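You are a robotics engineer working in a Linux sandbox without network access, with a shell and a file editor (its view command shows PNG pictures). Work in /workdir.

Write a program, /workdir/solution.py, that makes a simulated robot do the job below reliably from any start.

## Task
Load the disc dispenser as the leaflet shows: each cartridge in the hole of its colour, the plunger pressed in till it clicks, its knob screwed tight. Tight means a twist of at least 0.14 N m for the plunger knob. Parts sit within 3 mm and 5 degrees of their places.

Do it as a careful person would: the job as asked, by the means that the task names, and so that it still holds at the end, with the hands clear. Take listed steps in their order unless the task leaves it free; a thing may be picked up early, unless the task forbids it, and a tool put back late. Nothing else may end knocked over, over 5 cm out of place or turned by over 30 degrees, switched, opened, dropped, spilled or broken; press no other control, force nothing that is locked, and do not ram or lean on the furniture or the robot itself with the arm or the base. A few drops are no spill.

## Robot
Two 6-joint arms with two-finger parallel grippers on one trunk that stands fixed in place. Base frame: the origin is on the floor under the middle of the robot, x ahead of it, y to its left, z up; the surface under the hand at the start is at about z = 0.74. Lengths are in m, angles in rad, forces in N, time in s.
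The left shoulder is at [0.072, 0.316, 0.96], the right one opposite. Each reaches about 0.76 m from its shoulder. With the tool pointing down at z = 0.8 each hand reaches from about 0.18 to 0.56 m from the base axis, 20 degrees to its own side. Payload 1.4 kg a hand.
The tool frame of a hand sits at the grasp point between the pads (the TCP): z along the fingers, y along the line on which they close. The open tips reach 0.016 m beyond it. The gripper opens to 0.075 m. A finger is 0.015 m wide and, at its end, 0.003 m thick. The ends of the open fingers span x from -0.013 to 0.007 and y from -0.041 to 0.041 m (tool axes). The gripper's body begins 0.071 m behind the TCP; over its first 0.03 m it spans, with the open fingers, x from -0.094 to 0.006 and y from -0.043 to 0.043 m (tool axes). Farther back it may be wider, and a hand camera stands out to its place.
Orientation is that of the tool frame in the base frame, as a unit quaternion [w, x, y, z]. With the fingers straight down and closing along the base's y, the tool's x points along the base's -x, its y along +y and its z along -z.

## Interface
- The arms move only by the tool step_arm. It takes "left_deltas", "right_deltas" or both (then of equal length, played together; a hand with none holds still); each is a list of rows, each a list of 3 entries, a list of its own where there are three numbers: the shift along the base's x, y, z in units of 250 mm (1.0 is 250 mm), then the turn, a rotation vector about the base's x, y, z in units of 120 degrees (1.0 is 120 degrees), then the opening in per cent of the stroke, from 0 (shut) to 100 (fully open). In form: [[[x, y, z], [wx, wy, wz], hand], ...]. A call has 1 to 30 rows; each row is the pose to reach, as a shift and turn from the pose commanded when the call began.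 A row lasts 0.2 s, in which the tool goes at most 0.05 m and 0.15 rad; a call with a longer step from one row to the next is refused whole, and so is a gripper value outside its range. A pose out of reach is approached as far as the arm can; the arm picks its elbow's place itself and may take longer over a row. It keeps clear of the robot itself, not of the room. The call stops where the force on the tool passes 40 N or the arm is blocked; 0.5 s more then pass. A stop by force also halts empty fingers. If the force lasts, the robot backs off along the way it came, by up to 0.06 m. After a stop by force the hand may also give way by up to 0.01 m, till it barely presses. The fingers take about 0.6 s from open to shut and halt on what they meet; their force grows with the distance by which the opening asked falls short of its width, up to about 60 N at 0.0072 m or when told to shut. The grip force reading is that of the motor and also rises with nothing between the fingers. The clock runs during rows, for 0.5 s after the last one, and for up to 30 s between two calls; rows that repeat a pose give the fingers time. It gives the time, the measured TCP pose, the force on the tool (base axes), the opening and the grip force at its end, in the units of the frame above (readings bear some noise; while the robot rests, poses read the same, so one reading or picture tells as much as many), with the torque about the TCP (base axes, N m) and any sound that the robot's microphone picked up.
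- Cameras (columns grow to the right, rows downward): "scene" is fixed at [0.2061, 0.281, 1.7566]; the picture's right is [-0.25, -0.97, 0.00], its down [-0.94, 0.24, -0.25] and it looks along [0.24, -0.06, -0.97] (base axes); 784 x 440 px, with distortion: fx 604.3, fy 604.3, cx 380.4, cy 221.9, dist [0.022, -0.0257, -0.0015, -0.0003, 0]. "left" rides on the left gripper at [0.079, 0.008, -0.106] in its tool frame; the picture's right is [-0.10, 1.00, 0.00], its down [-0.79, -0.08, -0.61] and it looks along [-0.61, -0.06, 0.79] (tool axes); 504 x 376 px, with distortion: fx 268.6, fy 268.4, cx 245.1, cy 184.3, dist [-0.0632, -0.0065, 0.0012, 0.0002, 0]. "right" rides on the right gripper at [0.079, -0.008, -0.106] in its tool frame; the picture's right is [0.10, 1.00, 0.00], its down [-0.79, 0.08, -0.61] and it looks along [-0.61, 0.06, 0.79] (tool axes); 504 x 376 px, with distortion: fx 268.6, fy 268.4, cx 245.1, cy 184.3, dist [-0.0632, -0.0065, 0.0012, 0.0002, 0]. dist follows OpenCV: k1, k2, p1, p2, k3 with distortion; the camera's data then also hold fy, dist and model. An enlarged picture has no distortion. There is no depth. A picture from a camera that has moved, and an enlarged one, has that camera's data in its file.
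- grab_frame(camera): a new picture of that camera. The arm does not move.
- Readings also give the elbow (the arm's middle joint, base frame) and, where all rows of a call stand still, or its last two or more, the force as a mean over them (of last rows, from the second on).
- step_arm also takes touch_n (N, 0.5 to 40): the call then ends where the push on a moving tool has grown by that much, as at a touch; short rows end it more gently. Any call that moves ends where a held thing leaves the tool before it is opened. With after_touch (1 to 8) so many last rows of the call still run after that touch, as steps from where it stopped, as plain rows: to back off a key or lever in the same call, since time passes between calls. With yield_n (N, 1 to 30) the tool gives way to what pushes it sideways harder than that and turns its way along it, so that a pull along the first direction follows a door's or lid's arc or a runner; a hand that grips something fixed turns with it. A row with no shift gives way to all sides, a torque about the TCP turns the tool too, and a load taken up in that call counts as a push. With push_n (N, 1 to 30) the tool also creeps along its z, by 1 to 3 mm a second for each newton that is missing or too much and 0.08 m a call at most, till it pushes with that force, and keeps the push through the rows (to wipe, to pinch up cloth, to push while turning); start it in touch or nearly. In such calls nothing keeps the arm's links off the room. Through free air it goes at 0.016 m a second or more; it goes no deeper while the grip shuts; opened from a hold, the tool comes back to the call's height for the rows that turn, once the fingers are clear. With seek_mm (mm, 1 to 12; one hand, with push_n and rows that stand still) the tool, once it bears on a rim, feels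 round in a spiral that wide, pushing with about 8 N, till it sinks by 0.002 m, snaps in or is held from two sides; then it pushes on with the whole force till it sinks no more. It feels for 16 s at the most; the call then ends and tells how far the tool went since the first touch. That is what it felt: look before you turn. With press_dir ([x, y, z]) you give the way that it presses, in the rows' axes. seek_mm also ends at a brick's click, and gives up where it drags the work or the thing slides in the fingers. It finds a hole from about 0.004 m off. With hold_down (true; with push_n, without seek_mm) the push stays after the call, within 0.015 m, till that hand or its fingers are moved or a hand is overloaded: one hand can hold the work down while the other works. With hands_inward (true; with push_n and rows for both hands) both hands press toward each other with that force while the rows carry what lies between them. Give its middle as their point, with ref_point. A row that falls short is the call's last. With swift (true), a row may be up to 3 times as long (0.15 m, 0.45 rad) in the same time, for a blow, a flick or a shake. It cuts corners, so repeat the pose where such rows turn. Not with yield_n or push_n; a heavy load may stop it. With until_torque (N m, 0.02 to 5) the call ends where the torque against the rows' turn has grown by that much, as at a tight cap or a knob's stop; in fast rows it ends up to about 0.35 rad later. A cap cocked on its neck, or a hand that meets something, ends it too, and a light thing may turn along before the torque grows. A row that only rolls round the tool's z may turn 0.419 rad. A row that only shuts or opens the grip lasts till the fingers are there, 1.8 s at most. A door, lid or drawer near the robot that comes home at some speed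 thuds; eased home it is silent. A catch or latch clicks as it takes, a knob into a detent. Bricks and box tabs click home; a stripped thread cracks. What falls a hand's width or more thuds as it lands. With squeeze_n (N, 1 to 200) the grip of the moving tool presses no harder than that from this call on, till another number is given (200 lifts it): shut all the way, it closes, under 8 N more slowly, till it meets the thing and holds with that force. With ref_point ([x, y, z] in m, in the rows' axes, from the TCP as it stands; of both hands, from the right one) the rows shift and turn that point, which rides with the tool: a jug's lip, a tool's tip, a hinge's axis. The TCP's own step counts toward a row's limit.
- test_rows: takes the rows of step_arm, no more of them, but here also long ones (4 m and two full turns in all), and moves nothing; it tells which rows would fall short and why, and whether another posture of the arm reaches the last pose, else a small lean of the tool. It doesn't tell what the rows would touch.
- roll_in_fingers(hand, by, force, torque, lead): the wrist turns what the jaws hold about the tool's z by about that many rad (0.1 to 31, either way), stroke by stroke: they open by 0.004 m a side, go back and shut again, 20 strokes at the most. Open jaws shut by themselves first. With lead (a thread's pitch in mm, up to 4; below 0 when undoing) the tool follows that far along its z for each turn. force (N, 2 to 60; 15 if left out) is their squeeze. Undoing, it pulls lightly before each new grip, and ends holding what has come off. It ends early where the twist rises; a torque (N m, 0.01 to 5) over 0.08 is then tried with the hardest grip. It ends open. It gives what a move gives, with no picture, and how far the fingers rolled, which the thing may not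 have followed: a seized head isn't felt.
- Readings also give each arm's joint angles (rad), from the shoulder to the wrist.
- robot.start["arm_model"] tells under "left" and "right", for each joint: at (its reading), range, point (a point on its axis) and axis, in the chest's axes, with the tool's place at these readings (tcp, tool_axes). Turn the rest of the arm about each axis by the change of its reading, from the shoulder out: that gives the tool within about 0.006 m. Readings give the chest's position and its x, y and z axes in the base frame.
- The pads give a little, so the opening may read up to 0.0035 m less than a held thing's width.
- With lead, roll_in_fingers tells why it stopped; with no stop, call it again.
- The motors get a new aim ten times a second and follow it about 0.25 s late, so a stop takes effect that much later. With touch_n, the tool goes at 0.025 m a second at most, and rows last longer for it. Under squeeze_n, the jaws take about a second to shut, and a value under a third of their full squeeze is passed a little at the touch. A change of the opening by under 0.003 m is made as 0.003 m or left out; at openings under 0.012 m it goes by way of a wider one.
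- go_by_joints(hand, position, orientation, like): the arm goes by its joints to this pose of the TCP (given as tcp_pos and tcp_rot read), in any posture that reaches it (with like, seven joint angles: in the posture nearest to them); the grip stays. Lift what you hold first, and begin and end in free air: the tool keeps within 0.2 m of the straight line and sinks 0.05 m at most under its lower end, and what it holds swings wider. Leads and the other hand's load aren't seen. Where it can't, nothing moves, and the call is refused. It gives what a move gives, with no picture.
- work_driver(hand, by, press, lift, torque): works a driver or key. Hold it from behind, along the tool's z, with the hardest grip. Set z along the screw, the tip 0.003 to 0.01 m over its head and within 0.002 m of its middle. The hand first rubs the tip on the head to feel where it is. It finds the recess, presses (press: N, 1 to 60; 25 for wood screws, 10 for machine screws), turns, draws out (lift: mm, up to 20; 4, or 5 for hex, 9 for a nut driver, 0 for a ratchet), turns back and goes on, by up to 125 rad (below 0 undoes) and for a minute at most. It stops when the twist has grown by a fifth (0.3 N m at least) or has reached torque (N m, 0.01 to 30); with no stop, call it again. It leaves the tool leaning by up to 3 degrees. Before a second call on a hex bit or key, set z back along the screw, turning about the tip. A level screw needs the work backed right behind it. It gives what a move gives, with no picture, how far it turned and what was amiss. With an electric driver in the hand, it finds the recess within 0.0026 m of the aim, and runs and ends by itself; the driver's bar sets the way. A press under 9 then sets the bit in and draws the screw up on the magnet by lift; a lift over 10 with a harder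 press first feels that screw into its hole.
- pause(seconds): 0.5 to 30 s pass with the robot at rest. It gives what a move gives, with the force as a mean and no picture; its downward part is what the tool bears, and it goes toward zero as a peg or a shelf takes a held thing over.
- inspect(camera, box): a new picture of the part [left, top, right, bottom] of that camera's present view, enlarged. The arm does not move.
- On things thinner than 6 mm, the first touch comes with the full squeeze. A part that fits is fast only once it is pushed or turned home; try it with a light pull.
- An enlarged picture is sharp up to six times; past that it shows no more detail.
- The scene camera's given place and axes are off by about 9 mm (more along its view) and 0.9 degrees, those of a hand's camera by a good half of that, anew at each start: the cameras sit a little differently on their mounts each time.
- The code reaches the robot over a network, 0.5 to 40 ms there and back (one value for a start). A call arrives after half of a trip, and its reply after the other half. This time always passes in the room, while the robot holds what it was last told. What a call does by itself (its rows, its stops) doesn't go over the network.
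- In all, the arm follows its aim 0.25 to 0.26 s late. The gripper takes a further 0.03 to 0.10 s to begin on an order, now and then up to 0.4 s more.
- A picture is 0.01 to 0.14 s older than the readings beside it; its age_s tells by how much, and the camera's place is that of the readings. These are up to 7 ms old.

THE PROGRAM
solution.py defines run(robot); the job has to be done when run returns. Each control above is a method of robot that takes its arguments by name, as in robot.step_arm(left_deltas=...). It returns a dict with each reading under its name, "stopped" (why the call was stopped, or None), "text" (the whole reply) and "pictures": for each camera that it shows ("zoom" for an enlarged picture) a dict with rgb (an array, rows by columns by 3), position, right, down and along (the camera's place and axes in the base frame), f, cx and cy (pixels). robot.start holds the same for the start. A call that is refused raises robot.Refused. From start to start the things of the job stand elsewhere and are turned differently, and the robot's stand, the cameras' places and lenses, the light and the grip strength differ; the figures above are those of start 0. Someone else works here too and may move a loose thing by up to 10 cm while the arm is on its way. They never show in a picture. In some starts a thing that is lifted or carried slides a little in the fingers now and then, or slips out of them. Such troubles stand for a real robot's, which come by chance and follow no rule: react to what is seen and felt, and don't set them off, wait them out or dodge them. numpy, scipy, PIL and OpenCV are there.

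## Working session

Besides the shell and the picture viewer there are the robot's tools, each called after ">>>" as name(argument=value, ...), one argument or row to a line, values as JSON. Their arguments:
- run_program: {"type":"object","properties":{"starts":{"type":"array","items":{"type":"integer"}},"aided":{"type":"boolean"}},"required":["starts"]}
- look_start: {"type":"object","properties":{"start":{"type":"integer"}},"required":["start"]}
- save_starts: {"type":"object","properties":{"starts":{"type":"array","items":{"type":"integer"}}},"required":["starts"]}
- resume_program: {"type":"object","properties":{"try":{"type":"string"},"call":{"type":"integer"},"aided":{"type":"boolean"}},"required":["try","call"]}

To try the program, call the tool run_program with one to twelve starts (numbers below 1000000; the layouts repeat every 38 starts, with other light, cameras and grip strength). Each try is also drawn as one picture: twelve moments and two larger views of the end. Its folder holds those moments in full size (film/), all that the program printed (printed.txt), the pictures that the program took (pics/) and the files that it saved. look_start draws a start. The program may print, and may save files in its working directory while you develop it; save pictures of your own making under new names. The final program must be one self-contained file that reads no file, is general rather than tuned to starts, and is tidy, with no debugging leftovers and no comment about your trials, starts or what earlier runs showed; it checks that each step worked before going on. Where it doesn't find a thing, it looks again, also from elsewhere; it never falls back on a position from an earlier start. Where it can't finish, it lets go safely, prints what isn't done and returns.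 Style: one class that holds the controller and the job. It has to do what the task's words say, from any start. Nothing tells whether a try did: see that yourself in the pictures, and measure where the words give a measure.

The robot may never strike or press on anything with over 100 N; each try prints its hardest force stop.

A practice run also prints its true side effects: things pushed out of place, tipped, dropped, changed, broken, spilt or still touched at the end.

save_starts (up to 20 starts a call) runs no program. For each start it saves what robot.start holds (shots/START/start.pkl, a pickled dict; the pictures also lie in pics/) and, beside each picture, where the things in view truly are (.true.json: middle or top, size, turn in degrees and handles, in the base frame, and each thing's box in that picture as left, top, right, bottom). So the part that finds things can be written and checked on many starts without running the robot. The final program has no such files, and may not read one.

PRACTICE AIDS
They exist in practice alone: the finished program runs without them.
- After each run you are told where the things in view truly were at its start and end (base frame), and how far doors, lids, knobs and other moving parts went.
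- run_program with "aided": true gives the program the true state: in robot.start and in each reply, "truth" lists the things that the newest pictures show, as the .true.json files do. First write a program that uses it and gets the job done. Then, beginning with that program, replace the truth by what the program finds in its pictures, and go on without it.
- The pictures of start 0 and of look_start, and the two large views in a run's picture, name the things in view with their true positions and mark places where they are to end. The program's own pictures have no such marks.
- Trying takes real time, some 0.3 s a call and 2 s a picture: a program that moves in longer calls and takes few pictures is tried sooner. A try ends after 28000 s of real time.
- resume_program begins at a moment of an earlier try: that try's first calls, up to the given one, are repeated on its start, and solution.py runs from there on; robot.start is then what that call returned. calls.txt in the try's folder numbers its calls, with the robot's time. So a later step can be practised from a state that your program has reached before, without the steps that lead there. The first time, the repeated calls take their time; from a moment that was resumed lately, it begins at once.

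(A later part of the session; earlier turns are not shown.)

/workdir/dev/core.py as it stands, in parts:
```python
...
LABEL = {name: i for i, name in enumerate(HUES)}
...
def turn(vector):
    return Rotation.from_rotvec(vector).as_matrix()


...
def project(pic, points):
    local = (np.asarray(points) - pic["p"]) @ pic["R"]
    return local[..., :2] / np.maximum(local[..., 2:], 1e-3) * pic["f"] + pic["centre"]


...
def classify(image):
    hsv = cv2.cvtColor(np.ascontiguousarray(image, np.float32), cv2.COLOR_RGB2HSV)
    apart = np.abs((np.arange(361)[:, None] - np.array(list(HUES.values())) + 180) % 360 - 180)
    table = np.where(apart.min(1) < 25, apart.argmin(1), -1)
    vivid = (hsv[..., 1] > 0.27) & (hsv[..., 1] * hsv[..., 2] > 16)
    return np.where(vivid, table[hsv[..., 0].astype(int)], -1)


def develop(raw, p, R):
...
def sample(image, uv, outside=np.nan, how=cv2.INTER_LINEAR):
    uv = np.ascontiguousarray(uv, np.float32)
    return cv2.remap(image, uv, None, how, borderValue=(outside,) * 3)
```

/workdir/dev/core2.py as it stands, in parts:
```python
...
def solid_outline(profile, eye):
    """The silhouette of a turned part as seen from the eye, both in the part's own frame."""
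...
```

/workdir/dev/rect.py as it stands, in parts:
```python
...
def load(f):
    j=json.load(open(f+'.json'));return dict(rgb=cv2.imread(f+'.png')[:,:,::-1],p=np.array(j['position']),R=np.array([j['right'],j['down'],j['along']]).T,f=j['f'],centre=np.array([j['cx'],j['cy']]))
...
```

```bash
cd /workdir; cat dev/devtools.py dev/e6.py dev/show.py; cat runs/012_start33/printed.txt | head -80
```

```text
import pickle, time
np.set_printoptions(precision=4, suppress=True, linewidth=170)
class Dev(Loader):
    def __init__(self, robot):
        super().__init__(robot)
        self.log = []; self.truth = {}
        for t in robot.start.get('truth', []): self.truth.setdefault(t['name'], []).append(t)
    def keep(self, tag, pic, hand=None, **more):
        self.log.append(dict(tag=tag, rgb=np.clip(pic['image'],0,255).astype(np.uint8), tool=hand and self.tool(hand), width=hand and self.state[hand+'_width'], **{k: pic[k] for k in ('p', 'R', 'f', 'centre')}, **more))
        pickle.dump(self.log, open('log.pkl', 'wb'))
    def true(self, name, i=0): return np.array(self.truth[name][i]['centre'])
    def settle(self, hand, p, R, n=3):
        for _ in range(n):
            self.move(hand, p, R); p1, R1 = self.tool(hand)
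            print('  err', ((p1 - p) * 1000).round(1), np.degrees(rotvec(R1 @ R.T)).round(1))
            if np.linalg.norm(p1 - p) < .0012: break
def drawn(pic, items):
    out = dict(pic); im = pic['image'].copy()
    for p, R, outline in items:
        for part, kind in outline(R.T @ (pic['p'] - p)):
            for u, v in project(pic, p + part[:, :3] @ R.T):
                if 0 <= u < im.shape[1] - .5 and 0 <= v < im.shape[0] - .5: im[int(v + .5), int(u + .5)] = (255, 0, 255)
    out['image'] = im
    return out
def lean(R): return np.degrees(R[:2, 2]).round(1)
def run(robot):
    x = Dev(robot); B = np.r_[x.true('dispenser body')[:2], TOP]
    x.move('right', np.array([.24, -.46, .99]), attitude(0, 0))
    h = 'left'
    bp, bR = x.calibrate(h, B)
    for colour, pitch in (('green', 20), ('yellow', 35), ('red', 10)):
        c = x.true('disc cartridge', RINGS.index(colour)); c[2] = .829
        d = c - shoulder(h); R = attitude(np.arctan2(d[1], d[0]), np.radians(pitch))
        outline = lambda eye: solid_outline(profile_of(colour), eye)
        slack = np.diag([1 / .02, 1 / .02, 1 / .001, 1 / .02, 1 / .02, 100])
        x.grip(h, .028)
        x.move(h, np.r_[c[:2], .95], R)
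        grasp = -UP * .008 - R @ [-.002, 0, .003]
        for dz in (.05, .028, 0, 0):
            x.move(h, c + grasp + [0, 0, dz], R); pic = x.look(h, [c, c - [0, 0, .055]], .02)
            sc, c0 = spot_upright(pic, colour, np.r_[c[:2], .829], .02)
            c, cR, q = fit_outline(pic, c0, np.eye(3), outline, slack)
            p, TR = x.tool(h); print('see %.2f %.2f' % (sc, q), c, lean(cR), 'off', (TR.T @ (c + grasp - p) * 1000).round(1))
        x.keep('pre', drawn(pic, [(c, cR, outline)]), h)
        print('width', x.grip(h, 0, 25), x.state[h + '_finger_force'])
        p, TR = x.tool(h); hp, hR = TR.T @ (c - p), TR.T @ cR
        def see(tag, body):
            nonlocal hp, hR, bp, bR
            p, TR = x.tool(h); c, cR = p + TR @ hp, TR @ hR
            pic = x.look(h, [c, c - cR[:, 2] * .084] + ([bp + [.035 * a, .035 * b, 0] for a in (-1, 1) for b in (-1, 1)] if body else []), .012)
            c, cR, q = fit_outline(pic, c, cR, outline, np.diag([1 / .005] * 3 + [1 / .1, 1 / .1, 100]))
            hp, hR = TR.T @ (c - p), TR.T @ cR
            items = [(c, cR, outline)]; s = ''
            if body:
                bp, bR, qb = fit_outline(pic, bp, bR, ring_outline, np.diag([1 / .02] * 3 + [1 / .1] * 3)); items.append((bp, bR, ring_outline))
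                s = 'body %.2f' % qb, bp, lean(bR), 'tip-hole', ((c - cR[:, 2] * .084 - bp - bR @ hole_place(colour)) * 1000).round(1)
            print(tag, '%.2f' % q, 'top', (hp * 1000).round(1), 'tip', ((hp - hR[:, 2] * .084) * 1000).round(1), 'lean', lean(cR), *s)
            x.keep(tag, drawn(pic, items), h)
        see('held', False)
        x.move(h, x.tool(h)[0] + [0, 0, .04], pace=.008); see('lifted', False)
        x.move(h, np.r_[x.tool(h)[0][:2], .955])
        d = bp - shoulder(h); R = attitude(np.arctan2(d[1], d[0]), np.radians(pitch))
        def aim(dz, **kw):
            a = R @ hR[:, 2]; R1 = turn(np.cross(a, bR[:, 2])) @ R
            x.move(h, bp + bR @ (hole_place(colour) + [0, 0, dz]) - R1 @ (hp - hR[:, 2] * .084), R1, **kw)
        for dz in (.05, .012, .004): aim(dz); see('over', True)
        for i in range(5):
            p, TR = x.tool(h); tip = p + TR @ (hp - hR[:, 2] * .084); e = bp + bR @ hole_place(colour) - tip
            if np.linalg.norm(e[:2]) < .0006: break
            q = x.motors(h); q[3:5] += np.linalg.solve(jacobian(h, q + x.offset[h], tip)[:2, 3:5], e[:2]); x.drive(h, [q]); see('trim', True)
        for dz in (-.008, -.025, -.045):
            aim(dz, pace=.004, learn=False); see('in', True); print(x.state[h + '_wrist_force'])
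        x.grip(h, .024); print(x.state['text'][-200:]); see('free', True)
        x.move(h, np.r_[x.tool(h)[0][:2], .95])
    x.move(h, np.array([.24, .46, .99]), attitude(0, 0))
    print(robot.grab_frame(camera='scene')['truth'])
import pickle,numpy as np,cv2,sys
L=pickle.load(open(sys.argv[1]+'/log.pkl','rb'))
idx=eval(sys.argv[2]) if len(sys.argv)>2 else range(len(L));sc=float(sys.argv[3]) if len(sys.argv)>3 else 1
ims=[]
for i in idx:
    im=(255*(L[i]['rgb'][::-1,::-1,::-1]/255.)**.8).astype(np.uint8).copy();im=cv2.resize(im,(int(504*sc),int(376*sc)),interpolation=cv2.INTER_AREA);cv2.putText(im,f"{i} {L[i]['tag']}",(5,15),0,.5,(0,0,255),1);ims.append(im)
n=int(3/sc)
while len(ims)%n and len(ims)>n: ims.append(ims[0]*0)
cv2.imwrite('v/a.png',np.vstack([np.hstack(ims[i:i+n]) for i in range(0,len(ims),n)]))
view [ 0.381 -0.015  0.92 ] 1.0 [  74.6    2.4 -110.2] [-0.3 -0.  -0.1]
view [0.415 0.005 0.923] 1.0 [  74.6    2.4 -110.1] [-0.3 -0.  -0.1]
view [0.317 0.09  0.945] 1.0 None None
view [0.424 0.019 0.923] 1.0 [  74.6    2.4 -110.1] [-0.3 -0.  -0.1]
view [0.425 0.063 0.92 ] 1.0 [  74.6    2.4 -110.2] [-0.3 -0.  -0.1]
cal left [-0.  -0.2  0.6 -0.7  0.1 -2.5] [ 0.3  0.2 -0.1] [ 0.47 -0.28  0.03] res 2.0 0.68
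see 0.81 0.68 [0.4797 0.1428 0.8266] [-0.  -0.2] off [10.5  2.3 47.8]
see 0.80 0.71 [0.4788 0.1414 0.8263] [ 0.2 -0.1] off [ 8.7 -1.5 24.1]
see 0.58 0.29 [0.4769 0.1419 0.8234] [-5.2  3. ] off [-0.8 -0.3  0. ]
see 0.64 0.36 [0.4781 0.1409 0.8281] [-0.3  0.1] off [-3.2 -0.9 -4.3]
width 0.0129 24.0
held 0.25 top [-39.5  -3.3  41.7] tip [ 15.9  -2.8 104.8] lean [19.3 -7.7]
lifted 0.28 top [-41.   -2.5  43.4] tip [ 17.3  -3.4 103.9] lean [21.9 -7.7]
over 0.34 top [-41.2  -2.9  44.5] tip [ 16.4  -3.4 105.6] lean [ 0.2 -0.2] body 0.47 [0.4336 0.0027 0.8255] [-0.1  0. ] tip-hole [-1.2  0.8 48.3]
over 0.30 top [-41.7  -2.6  44.5] tip [ 17.5  -3.5 104.1] lean [ 2.  -1.2] body 0.89 [0.4327 0.0035 0.8248] [ 0.1 -0. ] tip-hole [-2.6  1.7 10.3]
over 0.36 top [-41.3  -3.8  43.9] tip [ 17.6  -2.  103.8] lean [-0.6 -1.7] body 0.97 [0.4323 0.0025 0.8251] [-0.  0.] tip-hole [0.4 1.4 4.3]
trim 0.34 top [-41.4  -3.   44.4] tip [ 16.9  -3.2 104.9] lean [-0.4  0.1] body 0.92 [0.4323 0.0019 0.8261] [-0.   0.2] tip-hole [ 1.2 -1.9  5. ]
trim 0.34 top [-41.6  -2.7  44.4] tip [ 17.4  -3.4 104.1] lean [ 0.6 -0.4] body 0.97 [0.433 0.003 0.826] [-0.1  0.1] tip-hole [-0.6  0.5  3.8]
trim 0.33 top [-41.   -2.1  43.6] tip [ 17.2  -4.1 104.1] lean [0.5 0.7] body 0.97 [0.4327 0.0032 0.8258] [-0.   0.1] tip-hole [-0.6 -0.3  4.2]
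trim 0.35 top [-41.7  -3.3  44.7] tip [ 17.   -2.8 104.8] lean [-0.2 -0.9] body 0.97 [0.4327 0.0032 0.8257] [-0.   0.1] tip-hole [1.  0.7 3.9]
trim 0.31 top [-41.4  -2.5  44.1] tip [ 17.5  -3.5 103.9] lean [ 0.8 -0.2] body 0.97 [0.4336 0.0025 0.8267] [-0.1  0.3] tip-hole [-1.7  0.9  3.5]
in 0.33 top [-41.6  -2.8  44.5] tip [ 17.3  -3.5 104.4] lean [ 0.3 -0.4] body 0.97 [0.4331 0.0035 0.8253] [-0.1  0.1] tip-hole [ 2.3 -1.  -6. ]
[0.9, 0.0, 1.7]
in 0.36 top [-41.7  -3.5  44.5] tip [ 17.5  -2.6 104. ] lean [-0.4 -1.1] body 0.93 [0.4326 0.0033 0.8252] [-0.   0.1] tip-hole [  2.5  -0.1 -20.6]
[0.9, -0.8, 2.5]
in 0.38 top [-41.5  -3.3  44.3] tip [ 17.2  -2.9 104.4] lean [-3.2  2.7] body 0.96 [0.4331 0.0045 0.8251] [0.1 0.1] tip-hole [ 16.5 -13.9 -18.5]
[-2.6, 1.9, 4.9]
right_elbow: [0.081, -0.3152, 1.224]
left joints allow a turn about the tool's z of: [2.094, -2.094]
chest position: [-0.0, 0.0, 0.9599]
chest axes: [[1.0, 0.0, 0.0], [0.0, 1.0, 0.0], [0.0, 0.0, 1.0]]
Traceback (most recent call last):
  File "solution.py", line 504, in run
    x.grip(h, .024); print(x.state['text'][-200:]); see('free', True)
                                                    ~~~^^^^^^^^^^^^^^
  File "solution.py", line 482, in see
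    c, cR, q = fit_outline(pic, c, cR, outline, np.diag([1 / .005] * 3 + [1 / .1, 1 / .1, 100]))
    ^^^^^^^^
TypeError: cannot unpack non-iterable NoneType object
```

```bash
cd /workdir; python3 dev/show.py runs/012_start33 "[0,1,2,3,4,5]" 1; ls runs/012_start33/pics | head -60; cat runs/012_start33/calls.txt | head -30
```

```text
000_left.json
000_left.png
000_right.json
000_right.png
000_scene.json
000_scene.png
004_zoom.json
004_zoom.png
005_zoom.json
005_zoom.png
007_zoom.json
007_zoom.png
008_zoom.json
008_zoom.png
011_zoom.json
011_zoom.png
012_zoom.json
012_zoom.png
014_zoom.json
014_zoom.png
015_zoom.json
015_zoom.png
018_zoom.json
018_zoom.png
019_zoom.json
019_zoom.png
024_zoom.json
024_zoom.png
026_zoom.json
026_zoom.png
029_zoom.json
029_zoom.png
031_zoom.json
031_zoom.png
033_zoom.json
033_zoom.png
036_zoom.json
036_zoom.png
039_zoom.json
039_zoom.png
042_zoom.json
042_zoom.png
044_zoom.json
044_zoom.png
046_zoom.json
046_zoom.png
048_zoom.json
048_zoom.png
051_zoom.json
051_zoom.png
053_zoom.json
053_zoom.png
055_zoom.json
055_zoom.png
058_zoom.json
058_zoom.png
060_zoom.json
060_zoom.png
063_zoom.json
063_zoom.png
1 4.2 s step_arm
2 9.3 s step_arm
3 9.3 s inspect
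4 9.4 s inspect
5 12.1 s step_arm
6 12.1 s inspect
7 12.2 s inspect
8 15.1 s step_arm
9 15.1 s inspect
10 15.2 s inspect
11 18.1 s step_arm
12 18.1 s inspect
13 18.2 s inspect
14 20.9 s step_arm
15 20.9 s inspect
16 21.0 s inspect
17 22.6 s step_arm
18 26.8 s step_arm
19 28.9 s step_arm
20 28.9 s inspect
21 30.6 s step_arm
22 30.6 s inspect
23 32.4 s step_arm
24 32.4 s inspect
25 34.1 s step_arm
26 34.1 s inspect
27 36.1 s step_arm
28 36.1 s inspect
29 38.9 s step_arm
30 38.9 s inspect
```

View /workdir/v/a.png

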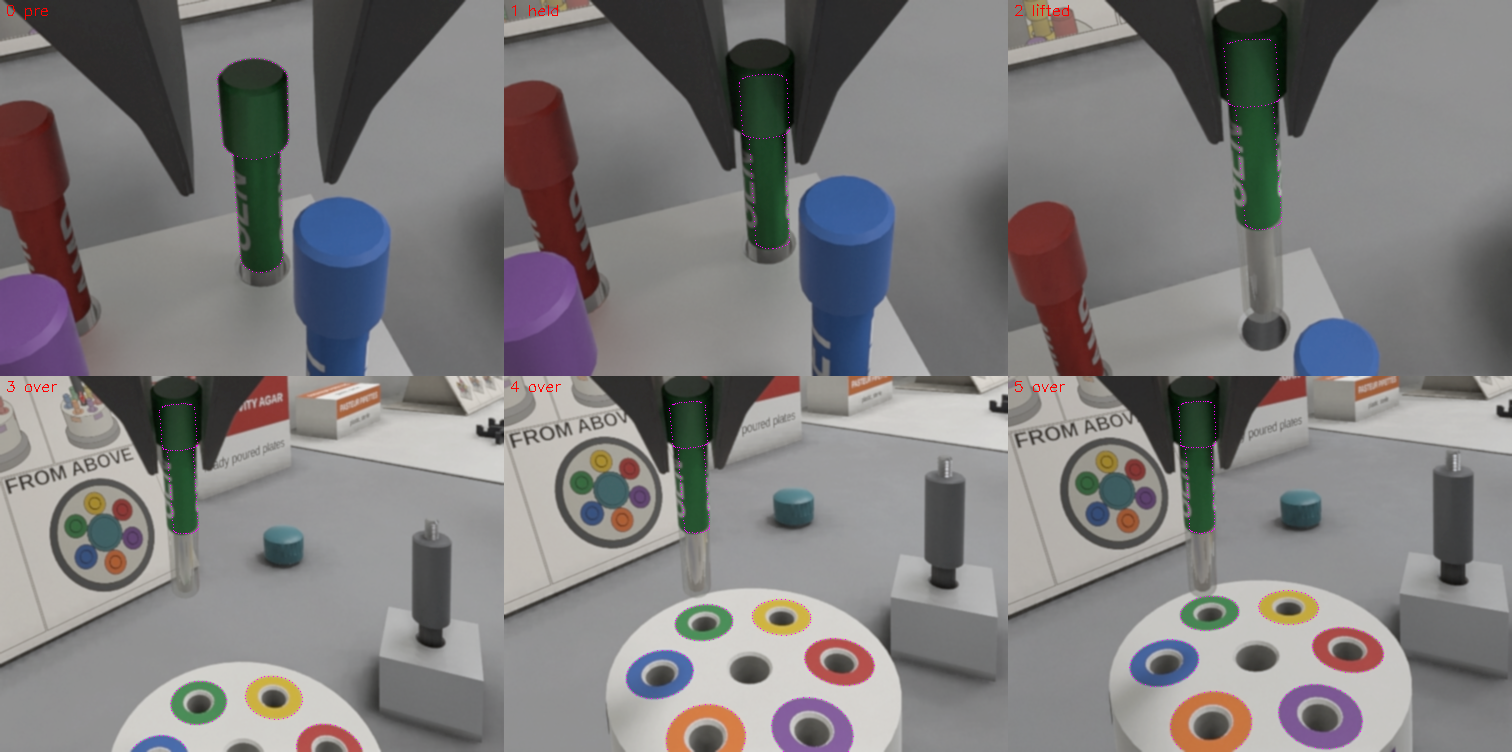

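View /workdir/start0/pics/000_scene.png

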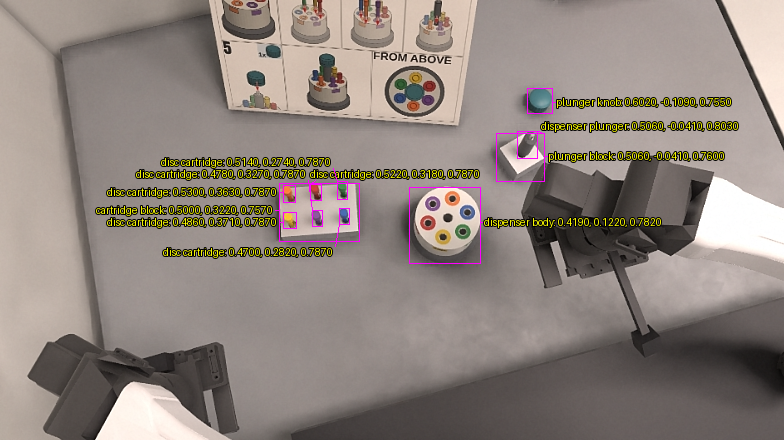

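```bash
cd /workdir; cat runs/012_start33/pics/031_zoom.json; python3 - <<'E'
import cv2,numpy as np
a=cv2.imread('runs/012_start33/pics/031_zoom.png')[::-1,::-1]
b=cv2.imread('runs/012_start33/pics/036_zoom.png')[::-1,::-1]
c=cv2.imread('runs/012_start33/pics/039_zoom.png')[::-1,::-1]
def g(x): return (255*(x/255.)**.6).astype(np.uint8)
A=cv2.resize(g(a[:,170:340]),None,fx=2.5,fy=2.5,interpolation=cv2.INTER_CUBIC)
B=cv2.resize(g(b[:235,120:230]),None,fx=4,fy=4,interpolation=cv2.INTER_CUBIC)
C=cv2.resize(g(c[:235,135:245]),None,fx=4,fy=4,interpolation=cv2.INTER_CUBIC)
cv2.imwrite('v/a.png',np.hstack([A,B,C]))
E
```

```text
{"position": [0.3717, 0.1846, 0.8915], "right": [0.3994, 0.9166, 0.018], "down": [0.4882, -0.2292, 0.842], "along": [0.776, -0.3276, -0.539], "f": 660.0, "cx": 225.9, "cy": 288.2, "age_s": 0.039}
```

View /workdir/v/a.png

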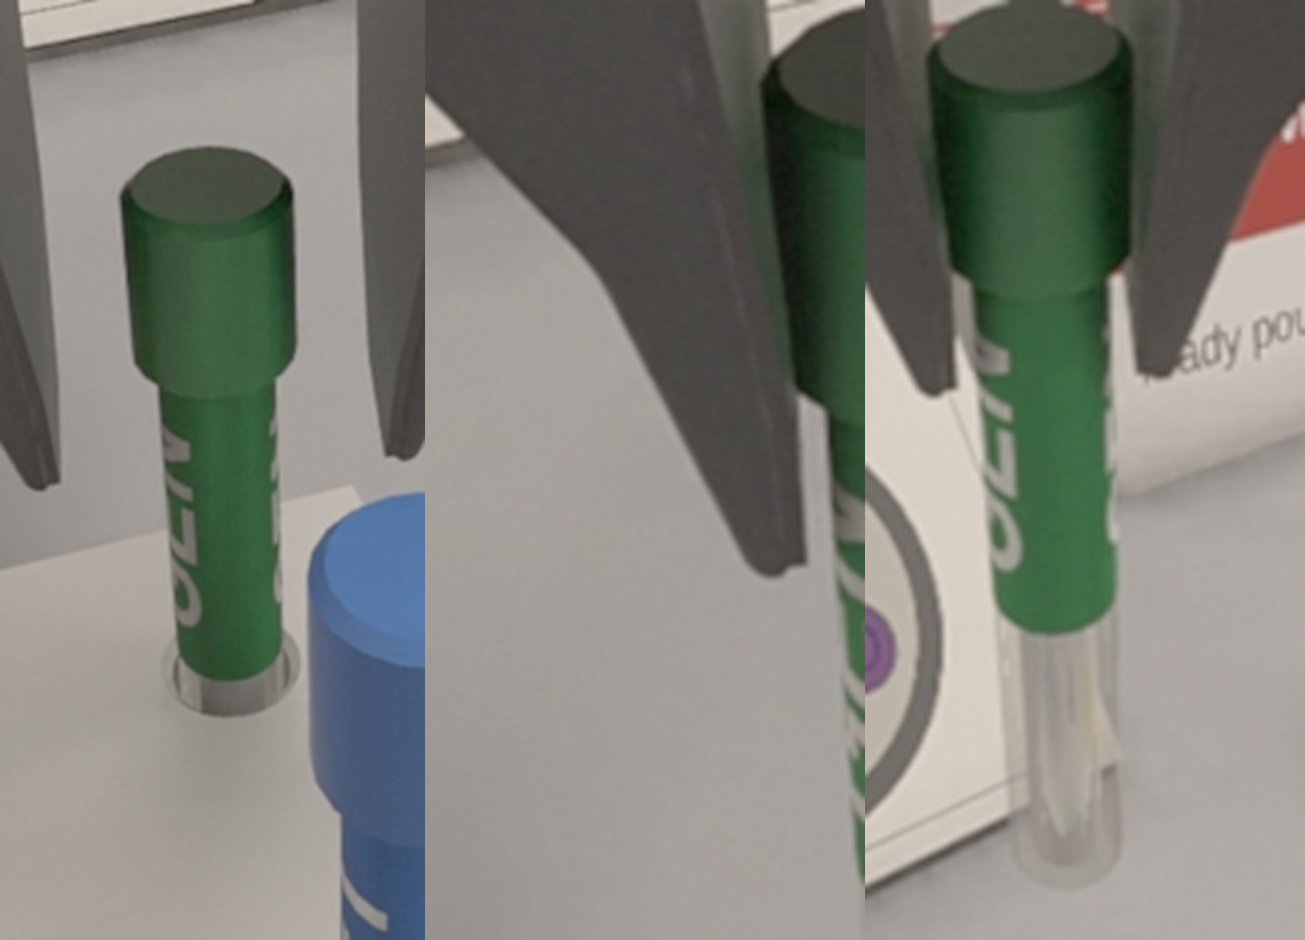

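```bash
cd /workdir; cat > dev/fit.py <<'E'


def outline_lines(pic, p, R, outline):
    """Where an outline's points show in a picture, their outward normals, and how they follow the pose."""
    parts = outline(R.T @ (pic["p"] - p))
    model = np.vstack([part for part, _ in parts])
    kinds = np.repeat([kind for _, kind in parts], [len(part) for part, _ in parts])
    points = p + model[:, :3] @ R.T
    uv = project(pic, points)
    along = project(pic, points + 1e-4 * model[:, 3:6] @ R.T) - uv
    normal = along[:, ::-1] * [1, -1] / (np.linalg.norm(along, axis=1, keepdims=True) + 1e-12)
    normal *= np.sign(((project(pic, points + 1e-4 * model[:, 6:] @ R.T) - uv) * normal).sum(1))[:, None]
    moves = [e + 0 * points for e in np.eye(3)] + [np.cross(e, points - p) for e in np.eye(3)]
    J = np.array([((project(pic, points + 1e-5 * m) - uv) * normal).sum(1) / 1e-5 for m in moves]).T
    shown = ~pic["hidden"](points) if "hidden" in pic else np.ones(len(uv), bool)
    return uv[shown], normal[shown], J[shown], kinds[shown]


def edge_peaks(pic, uv, normal, kinds, reach):
    """How well each pixel along the normals passes for the outline's edge (0 to 1), and that edge's exact offset."""
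    steps = np.arange(-reach - 3, reach + 4)
    lines = uv[:, None] + steps[:, None] * normal[:, None]
    tangent = normal[:, None, ::-1] * [1, -1]
    profile = sum(sample(pic["image"], lines + t * tangent) for t in (-1.5, 0, 1.5)) / 3
    slope = np.nan_to_num(np.linalg.norm(profile[:, 3:-1] - profile[:, 1:-3], axis=-1))
    before, peak, after = slope[:, :-2], slope[:, 1:-1], slope[:, 2:]
    inner, outer = np.nan_to_num(profile[:, :-6]), np.nan_to_num(profile[:, 6:])
    colour = np.array([LABEL.get(kind, -1) for kind in kinds])[:, None]
    inside, outside = classify(inner), classify(outer)
    fits = (inside == colour) & ((outside != colour) | (colour < 0))
    fits &= ~np.isin(kinds, ["grey", "dark"])[:, None] | (inner.sum(-1) < outer.sum(-1))
    faint = np.where(kinds == "clear", 3.0, 8.0)[:, None]
    strength = peak ** 2 / (peak ** 2 + faint ** 2) * np.where(fits, 1, 0.35) * (peak >= before) * (peak > after)
    return strength, steps[3:-3] + 0.5 * (after - before) / np.maximum(2 * peak - before - after, 1e-6)


def fit_outline(pic, p, R, outline, spread):
    """The pose near (p, R) at which an outline lies on a picture's edges, and the share of it that does.

    The columns of spread are the shifts and turns by which the pose may well be off.
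    """
    def pose(x):
        return p + spread[:3] @ x, turn(spread[3:] @ x) @ R

    noise = np.random.default_rng(0).standard_normal((3000, 6))
    noise[0] = 0
    x, cloud = np.zeros(6), 1.2 * np.eye(6)
    for _ in range(5):
        uv, normal, J, kinds = outline_lines(pic, *pose(x), outline)
        if len(uv) < 12:
            return p, R, 0.0
        steps = noise @ cloud
        shifts = steps @ (J @ spread).T
        reach, blur = min(int(3.5 * shifts.std(0).max()) + 3, 150), max(0.12 * shifts.std(), 0.8)
        strength = gaussian_filter1d(edge_peaks(pic, uv, normal, kinds, reach)[0], blur, mode="constant") * 2.5 * blur
        cells = np.clip(np.rint(shifts).astype(int) + reach, 0, 2 * reach)
        score = np.minimum(strength, 1)[np.arange(len(uv)), cells].mean(1) - 0.004 * ((x + steps) ** 2).sum(1)
        best = steps[np.argsort(-score)[:40]]
        x = x + best[0]
        cloud = np.linalg.cholesky((best - best[0]).T @ (best - best[0]) / len(best) + 1e-6 * np.eye(6)).T * 0.7
    for _ in range(3):
        uv, normal, J, kinds = outline_lines(pic, *pose(x), outline)
        strength, offset = edge_peaks(pic, uv, normal, kinds, 4)
        nearest = np.arange(len(uv)), (strength * np.exp(-offset.clip(-9, 9) ** 2 / 6)).argmax(1)
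        strength, offset = strength[nearest], offset[nearest].clip(-9, 9)
        miss = offset
        for _ in range(4):
            weight = np.sqrt(strength / (1 + (miss / 0.6) ** 2))
            step = np.linalg.lstsq(np.vstack([J @ spread * weight[:, None], np.eye(6)]), np.r_[offset * weight, -x], rcond=None)[0]
            miss = offset - J @ spread @ step
        x = x + step
    return *pose(x), float(np.mean(strength * (np.abs(miss) < 1)))


def leeway(shifts, turns, axes=np.eye(3)):
    """A spread for fit_outline: shifts (mm) along and turns (degrees) about the given axes."""
    return np.kron(np.eye(2), axes) * np.r_[np.broadcast_to(shifts, 3) / 1000, np.radians(np.broadcast_to(turns, 3))]
E
cat > dev/t1.py <<'E'
import pickle,glob,json,time,sys
from scipy.ndimage import gaussian_filter1d
exec(open('dev/core.py').read());exec(open('dev/core2.py').read());exec(open('dev/fit.py').read())
np.set_printoptions(precision=4, suppress=True, linewidth=170)
def profile_of(name):
    return [(0, 0, name), (6, 0, name), (7, -1, name), (7, -16, None), (5.15, -16, name), (5.15, -51, None), (5, -51,'clear'),(5,-83,'clear'),(4,-84,'clear'),(0,-84,None)]
L=pickle.load(open('runs/012_start33/log.pkl','rb'))
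raws={}
for f in sorted(glob.glob('runs/012_start33/pics/*zoom.json')):
    j=json.load(open(f));j['rgb']=cv2.imread(f[:-4]+'png')[...,::-1];raws[f]=j
ims=[]
outline=lambda eye: solid_outline(profile_of('green'),eye)
for i,e in enumerate(L[:13]):
    raw=min((r for r in raws.values() if r['rgb'].shape==e['rgb'].shape),key=lambda r:np.abs(develop(r,0,0)['image']-e['rgb']).mean())
    pic=develop(raw,e['p'],e['R']);tp,TR=e['tool']
    t=time.time()
    if i==0:
        p,R,q=fit_outline(pic,np.array([.4788,.1414,.8263]),np.eye(3),outline,leeway([3,3,2],[1,1,0]))
        hp,hR=TR.T@(p-tp),TR.T@R; hp[1]=0
    else:
        pic['hidden']=lambda pts:(np.abs(((pts-tp)@TR)[:,1])>.0058)&(((pts-tp)@TR)[:,2]<.018)
        p,R,q=fit_outline(pic,tp+TR@hp,TR@hR,outline,leeway([1.5,.7,1.5],[1,2,0],TR))
    a,b=TR.T@(p-tp),TR.T@R[:,2]
    print(i,e['tag'],'f%d q%.2f'%(pic['f'],q),'top',(a*1000).round(1),'tip',((a-.084*b)*1000).round(1),'pitch %.1f'%np.degrees(np.arctan2(-b[0],-b[2])),'%.2fs'%(time.time()-t))
    im=(255*(np.clip(pic['image'],0,255)/255)**.7).astype(np.uint8)
    for u,v in outline_lines(pic,p,R,outline)[0]:
        if 0<=u<503 and 0<=v<375: im[int(v+.5),int(u+.5)]=(255,0,255)
    ims.append(im[::-1,::-1,::-1])
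cv2.imwrite('v/a.png',np.vstack([np.hstack(ims[:3]),np.hstack([ims[3],ims[5],ims[11]])]))
E
python3 dev/t1.py
```

```text
0 pre f660 q0.42 top [-8.6 -1.1 -7.9] tip [20.2 -0.8 70.9] pitch 20.1 0.09s
1 held f650 q0.37 top [-8.2 -1.3 -8.3] tip [20.5 -0.7 70.6] pitch 20.0 0.06s
2 lifted f710 q0.62 top [-8.4 -1.3 -7.9] tip [20.6 -0.7 70.9] pitch 20.2 0.04s
3 over f489 q0.67 top [-8.8 -1.2 -7.2] tip [20.5 -0.8 71.5] pitch 20.5 0.04s
4 over f492 q0.64 top [-8.8 -1.2 -7.3] tip [20.4 -0.7 71.5] pitch 20.3 0.04s
5 over f491 q0.65 top [-8.7 -1.2 -7.4] tip [20.4 -0.8 71.4] pitch 20.3 0.04s
6 trim f489 q0.65 top [-8.8 -1.3 -7.3] tip [20.5 -0.7 71.4] pitch 20.4 0.04s
7 trim f491 q0.61 top [-8.7 -1.2 -7.4] tip [20.4 -0.7 71.4] pitch 20.2 0.04s
8 trim f491 q0.64 top [-8.8 -1.2 -7.2] tip [20.4 -0.8 71.5] pitch 20.3 0.04s
9 trim f491 q0.61 top [-8.7 -1.3 -7.4] tip [20.4 -0.8 71.4] pitch 20.3 0.05s
10 trim f491 q0.58 top [-8.6 -1.1 -7.4] tip [20.3 -0.8 71.5] pitch 20.1 0.05s
11 in f488 q0.62 top [-8.7 -1.2 -7.4] tip [20.5 -0.8 71.4] pitch 20.4 0.04s
12 in f491 q0.60 top [-8.9 -1.2 -7.2] tip [20.6 -0.9 71.5] pitch 20.5 0.06s
```

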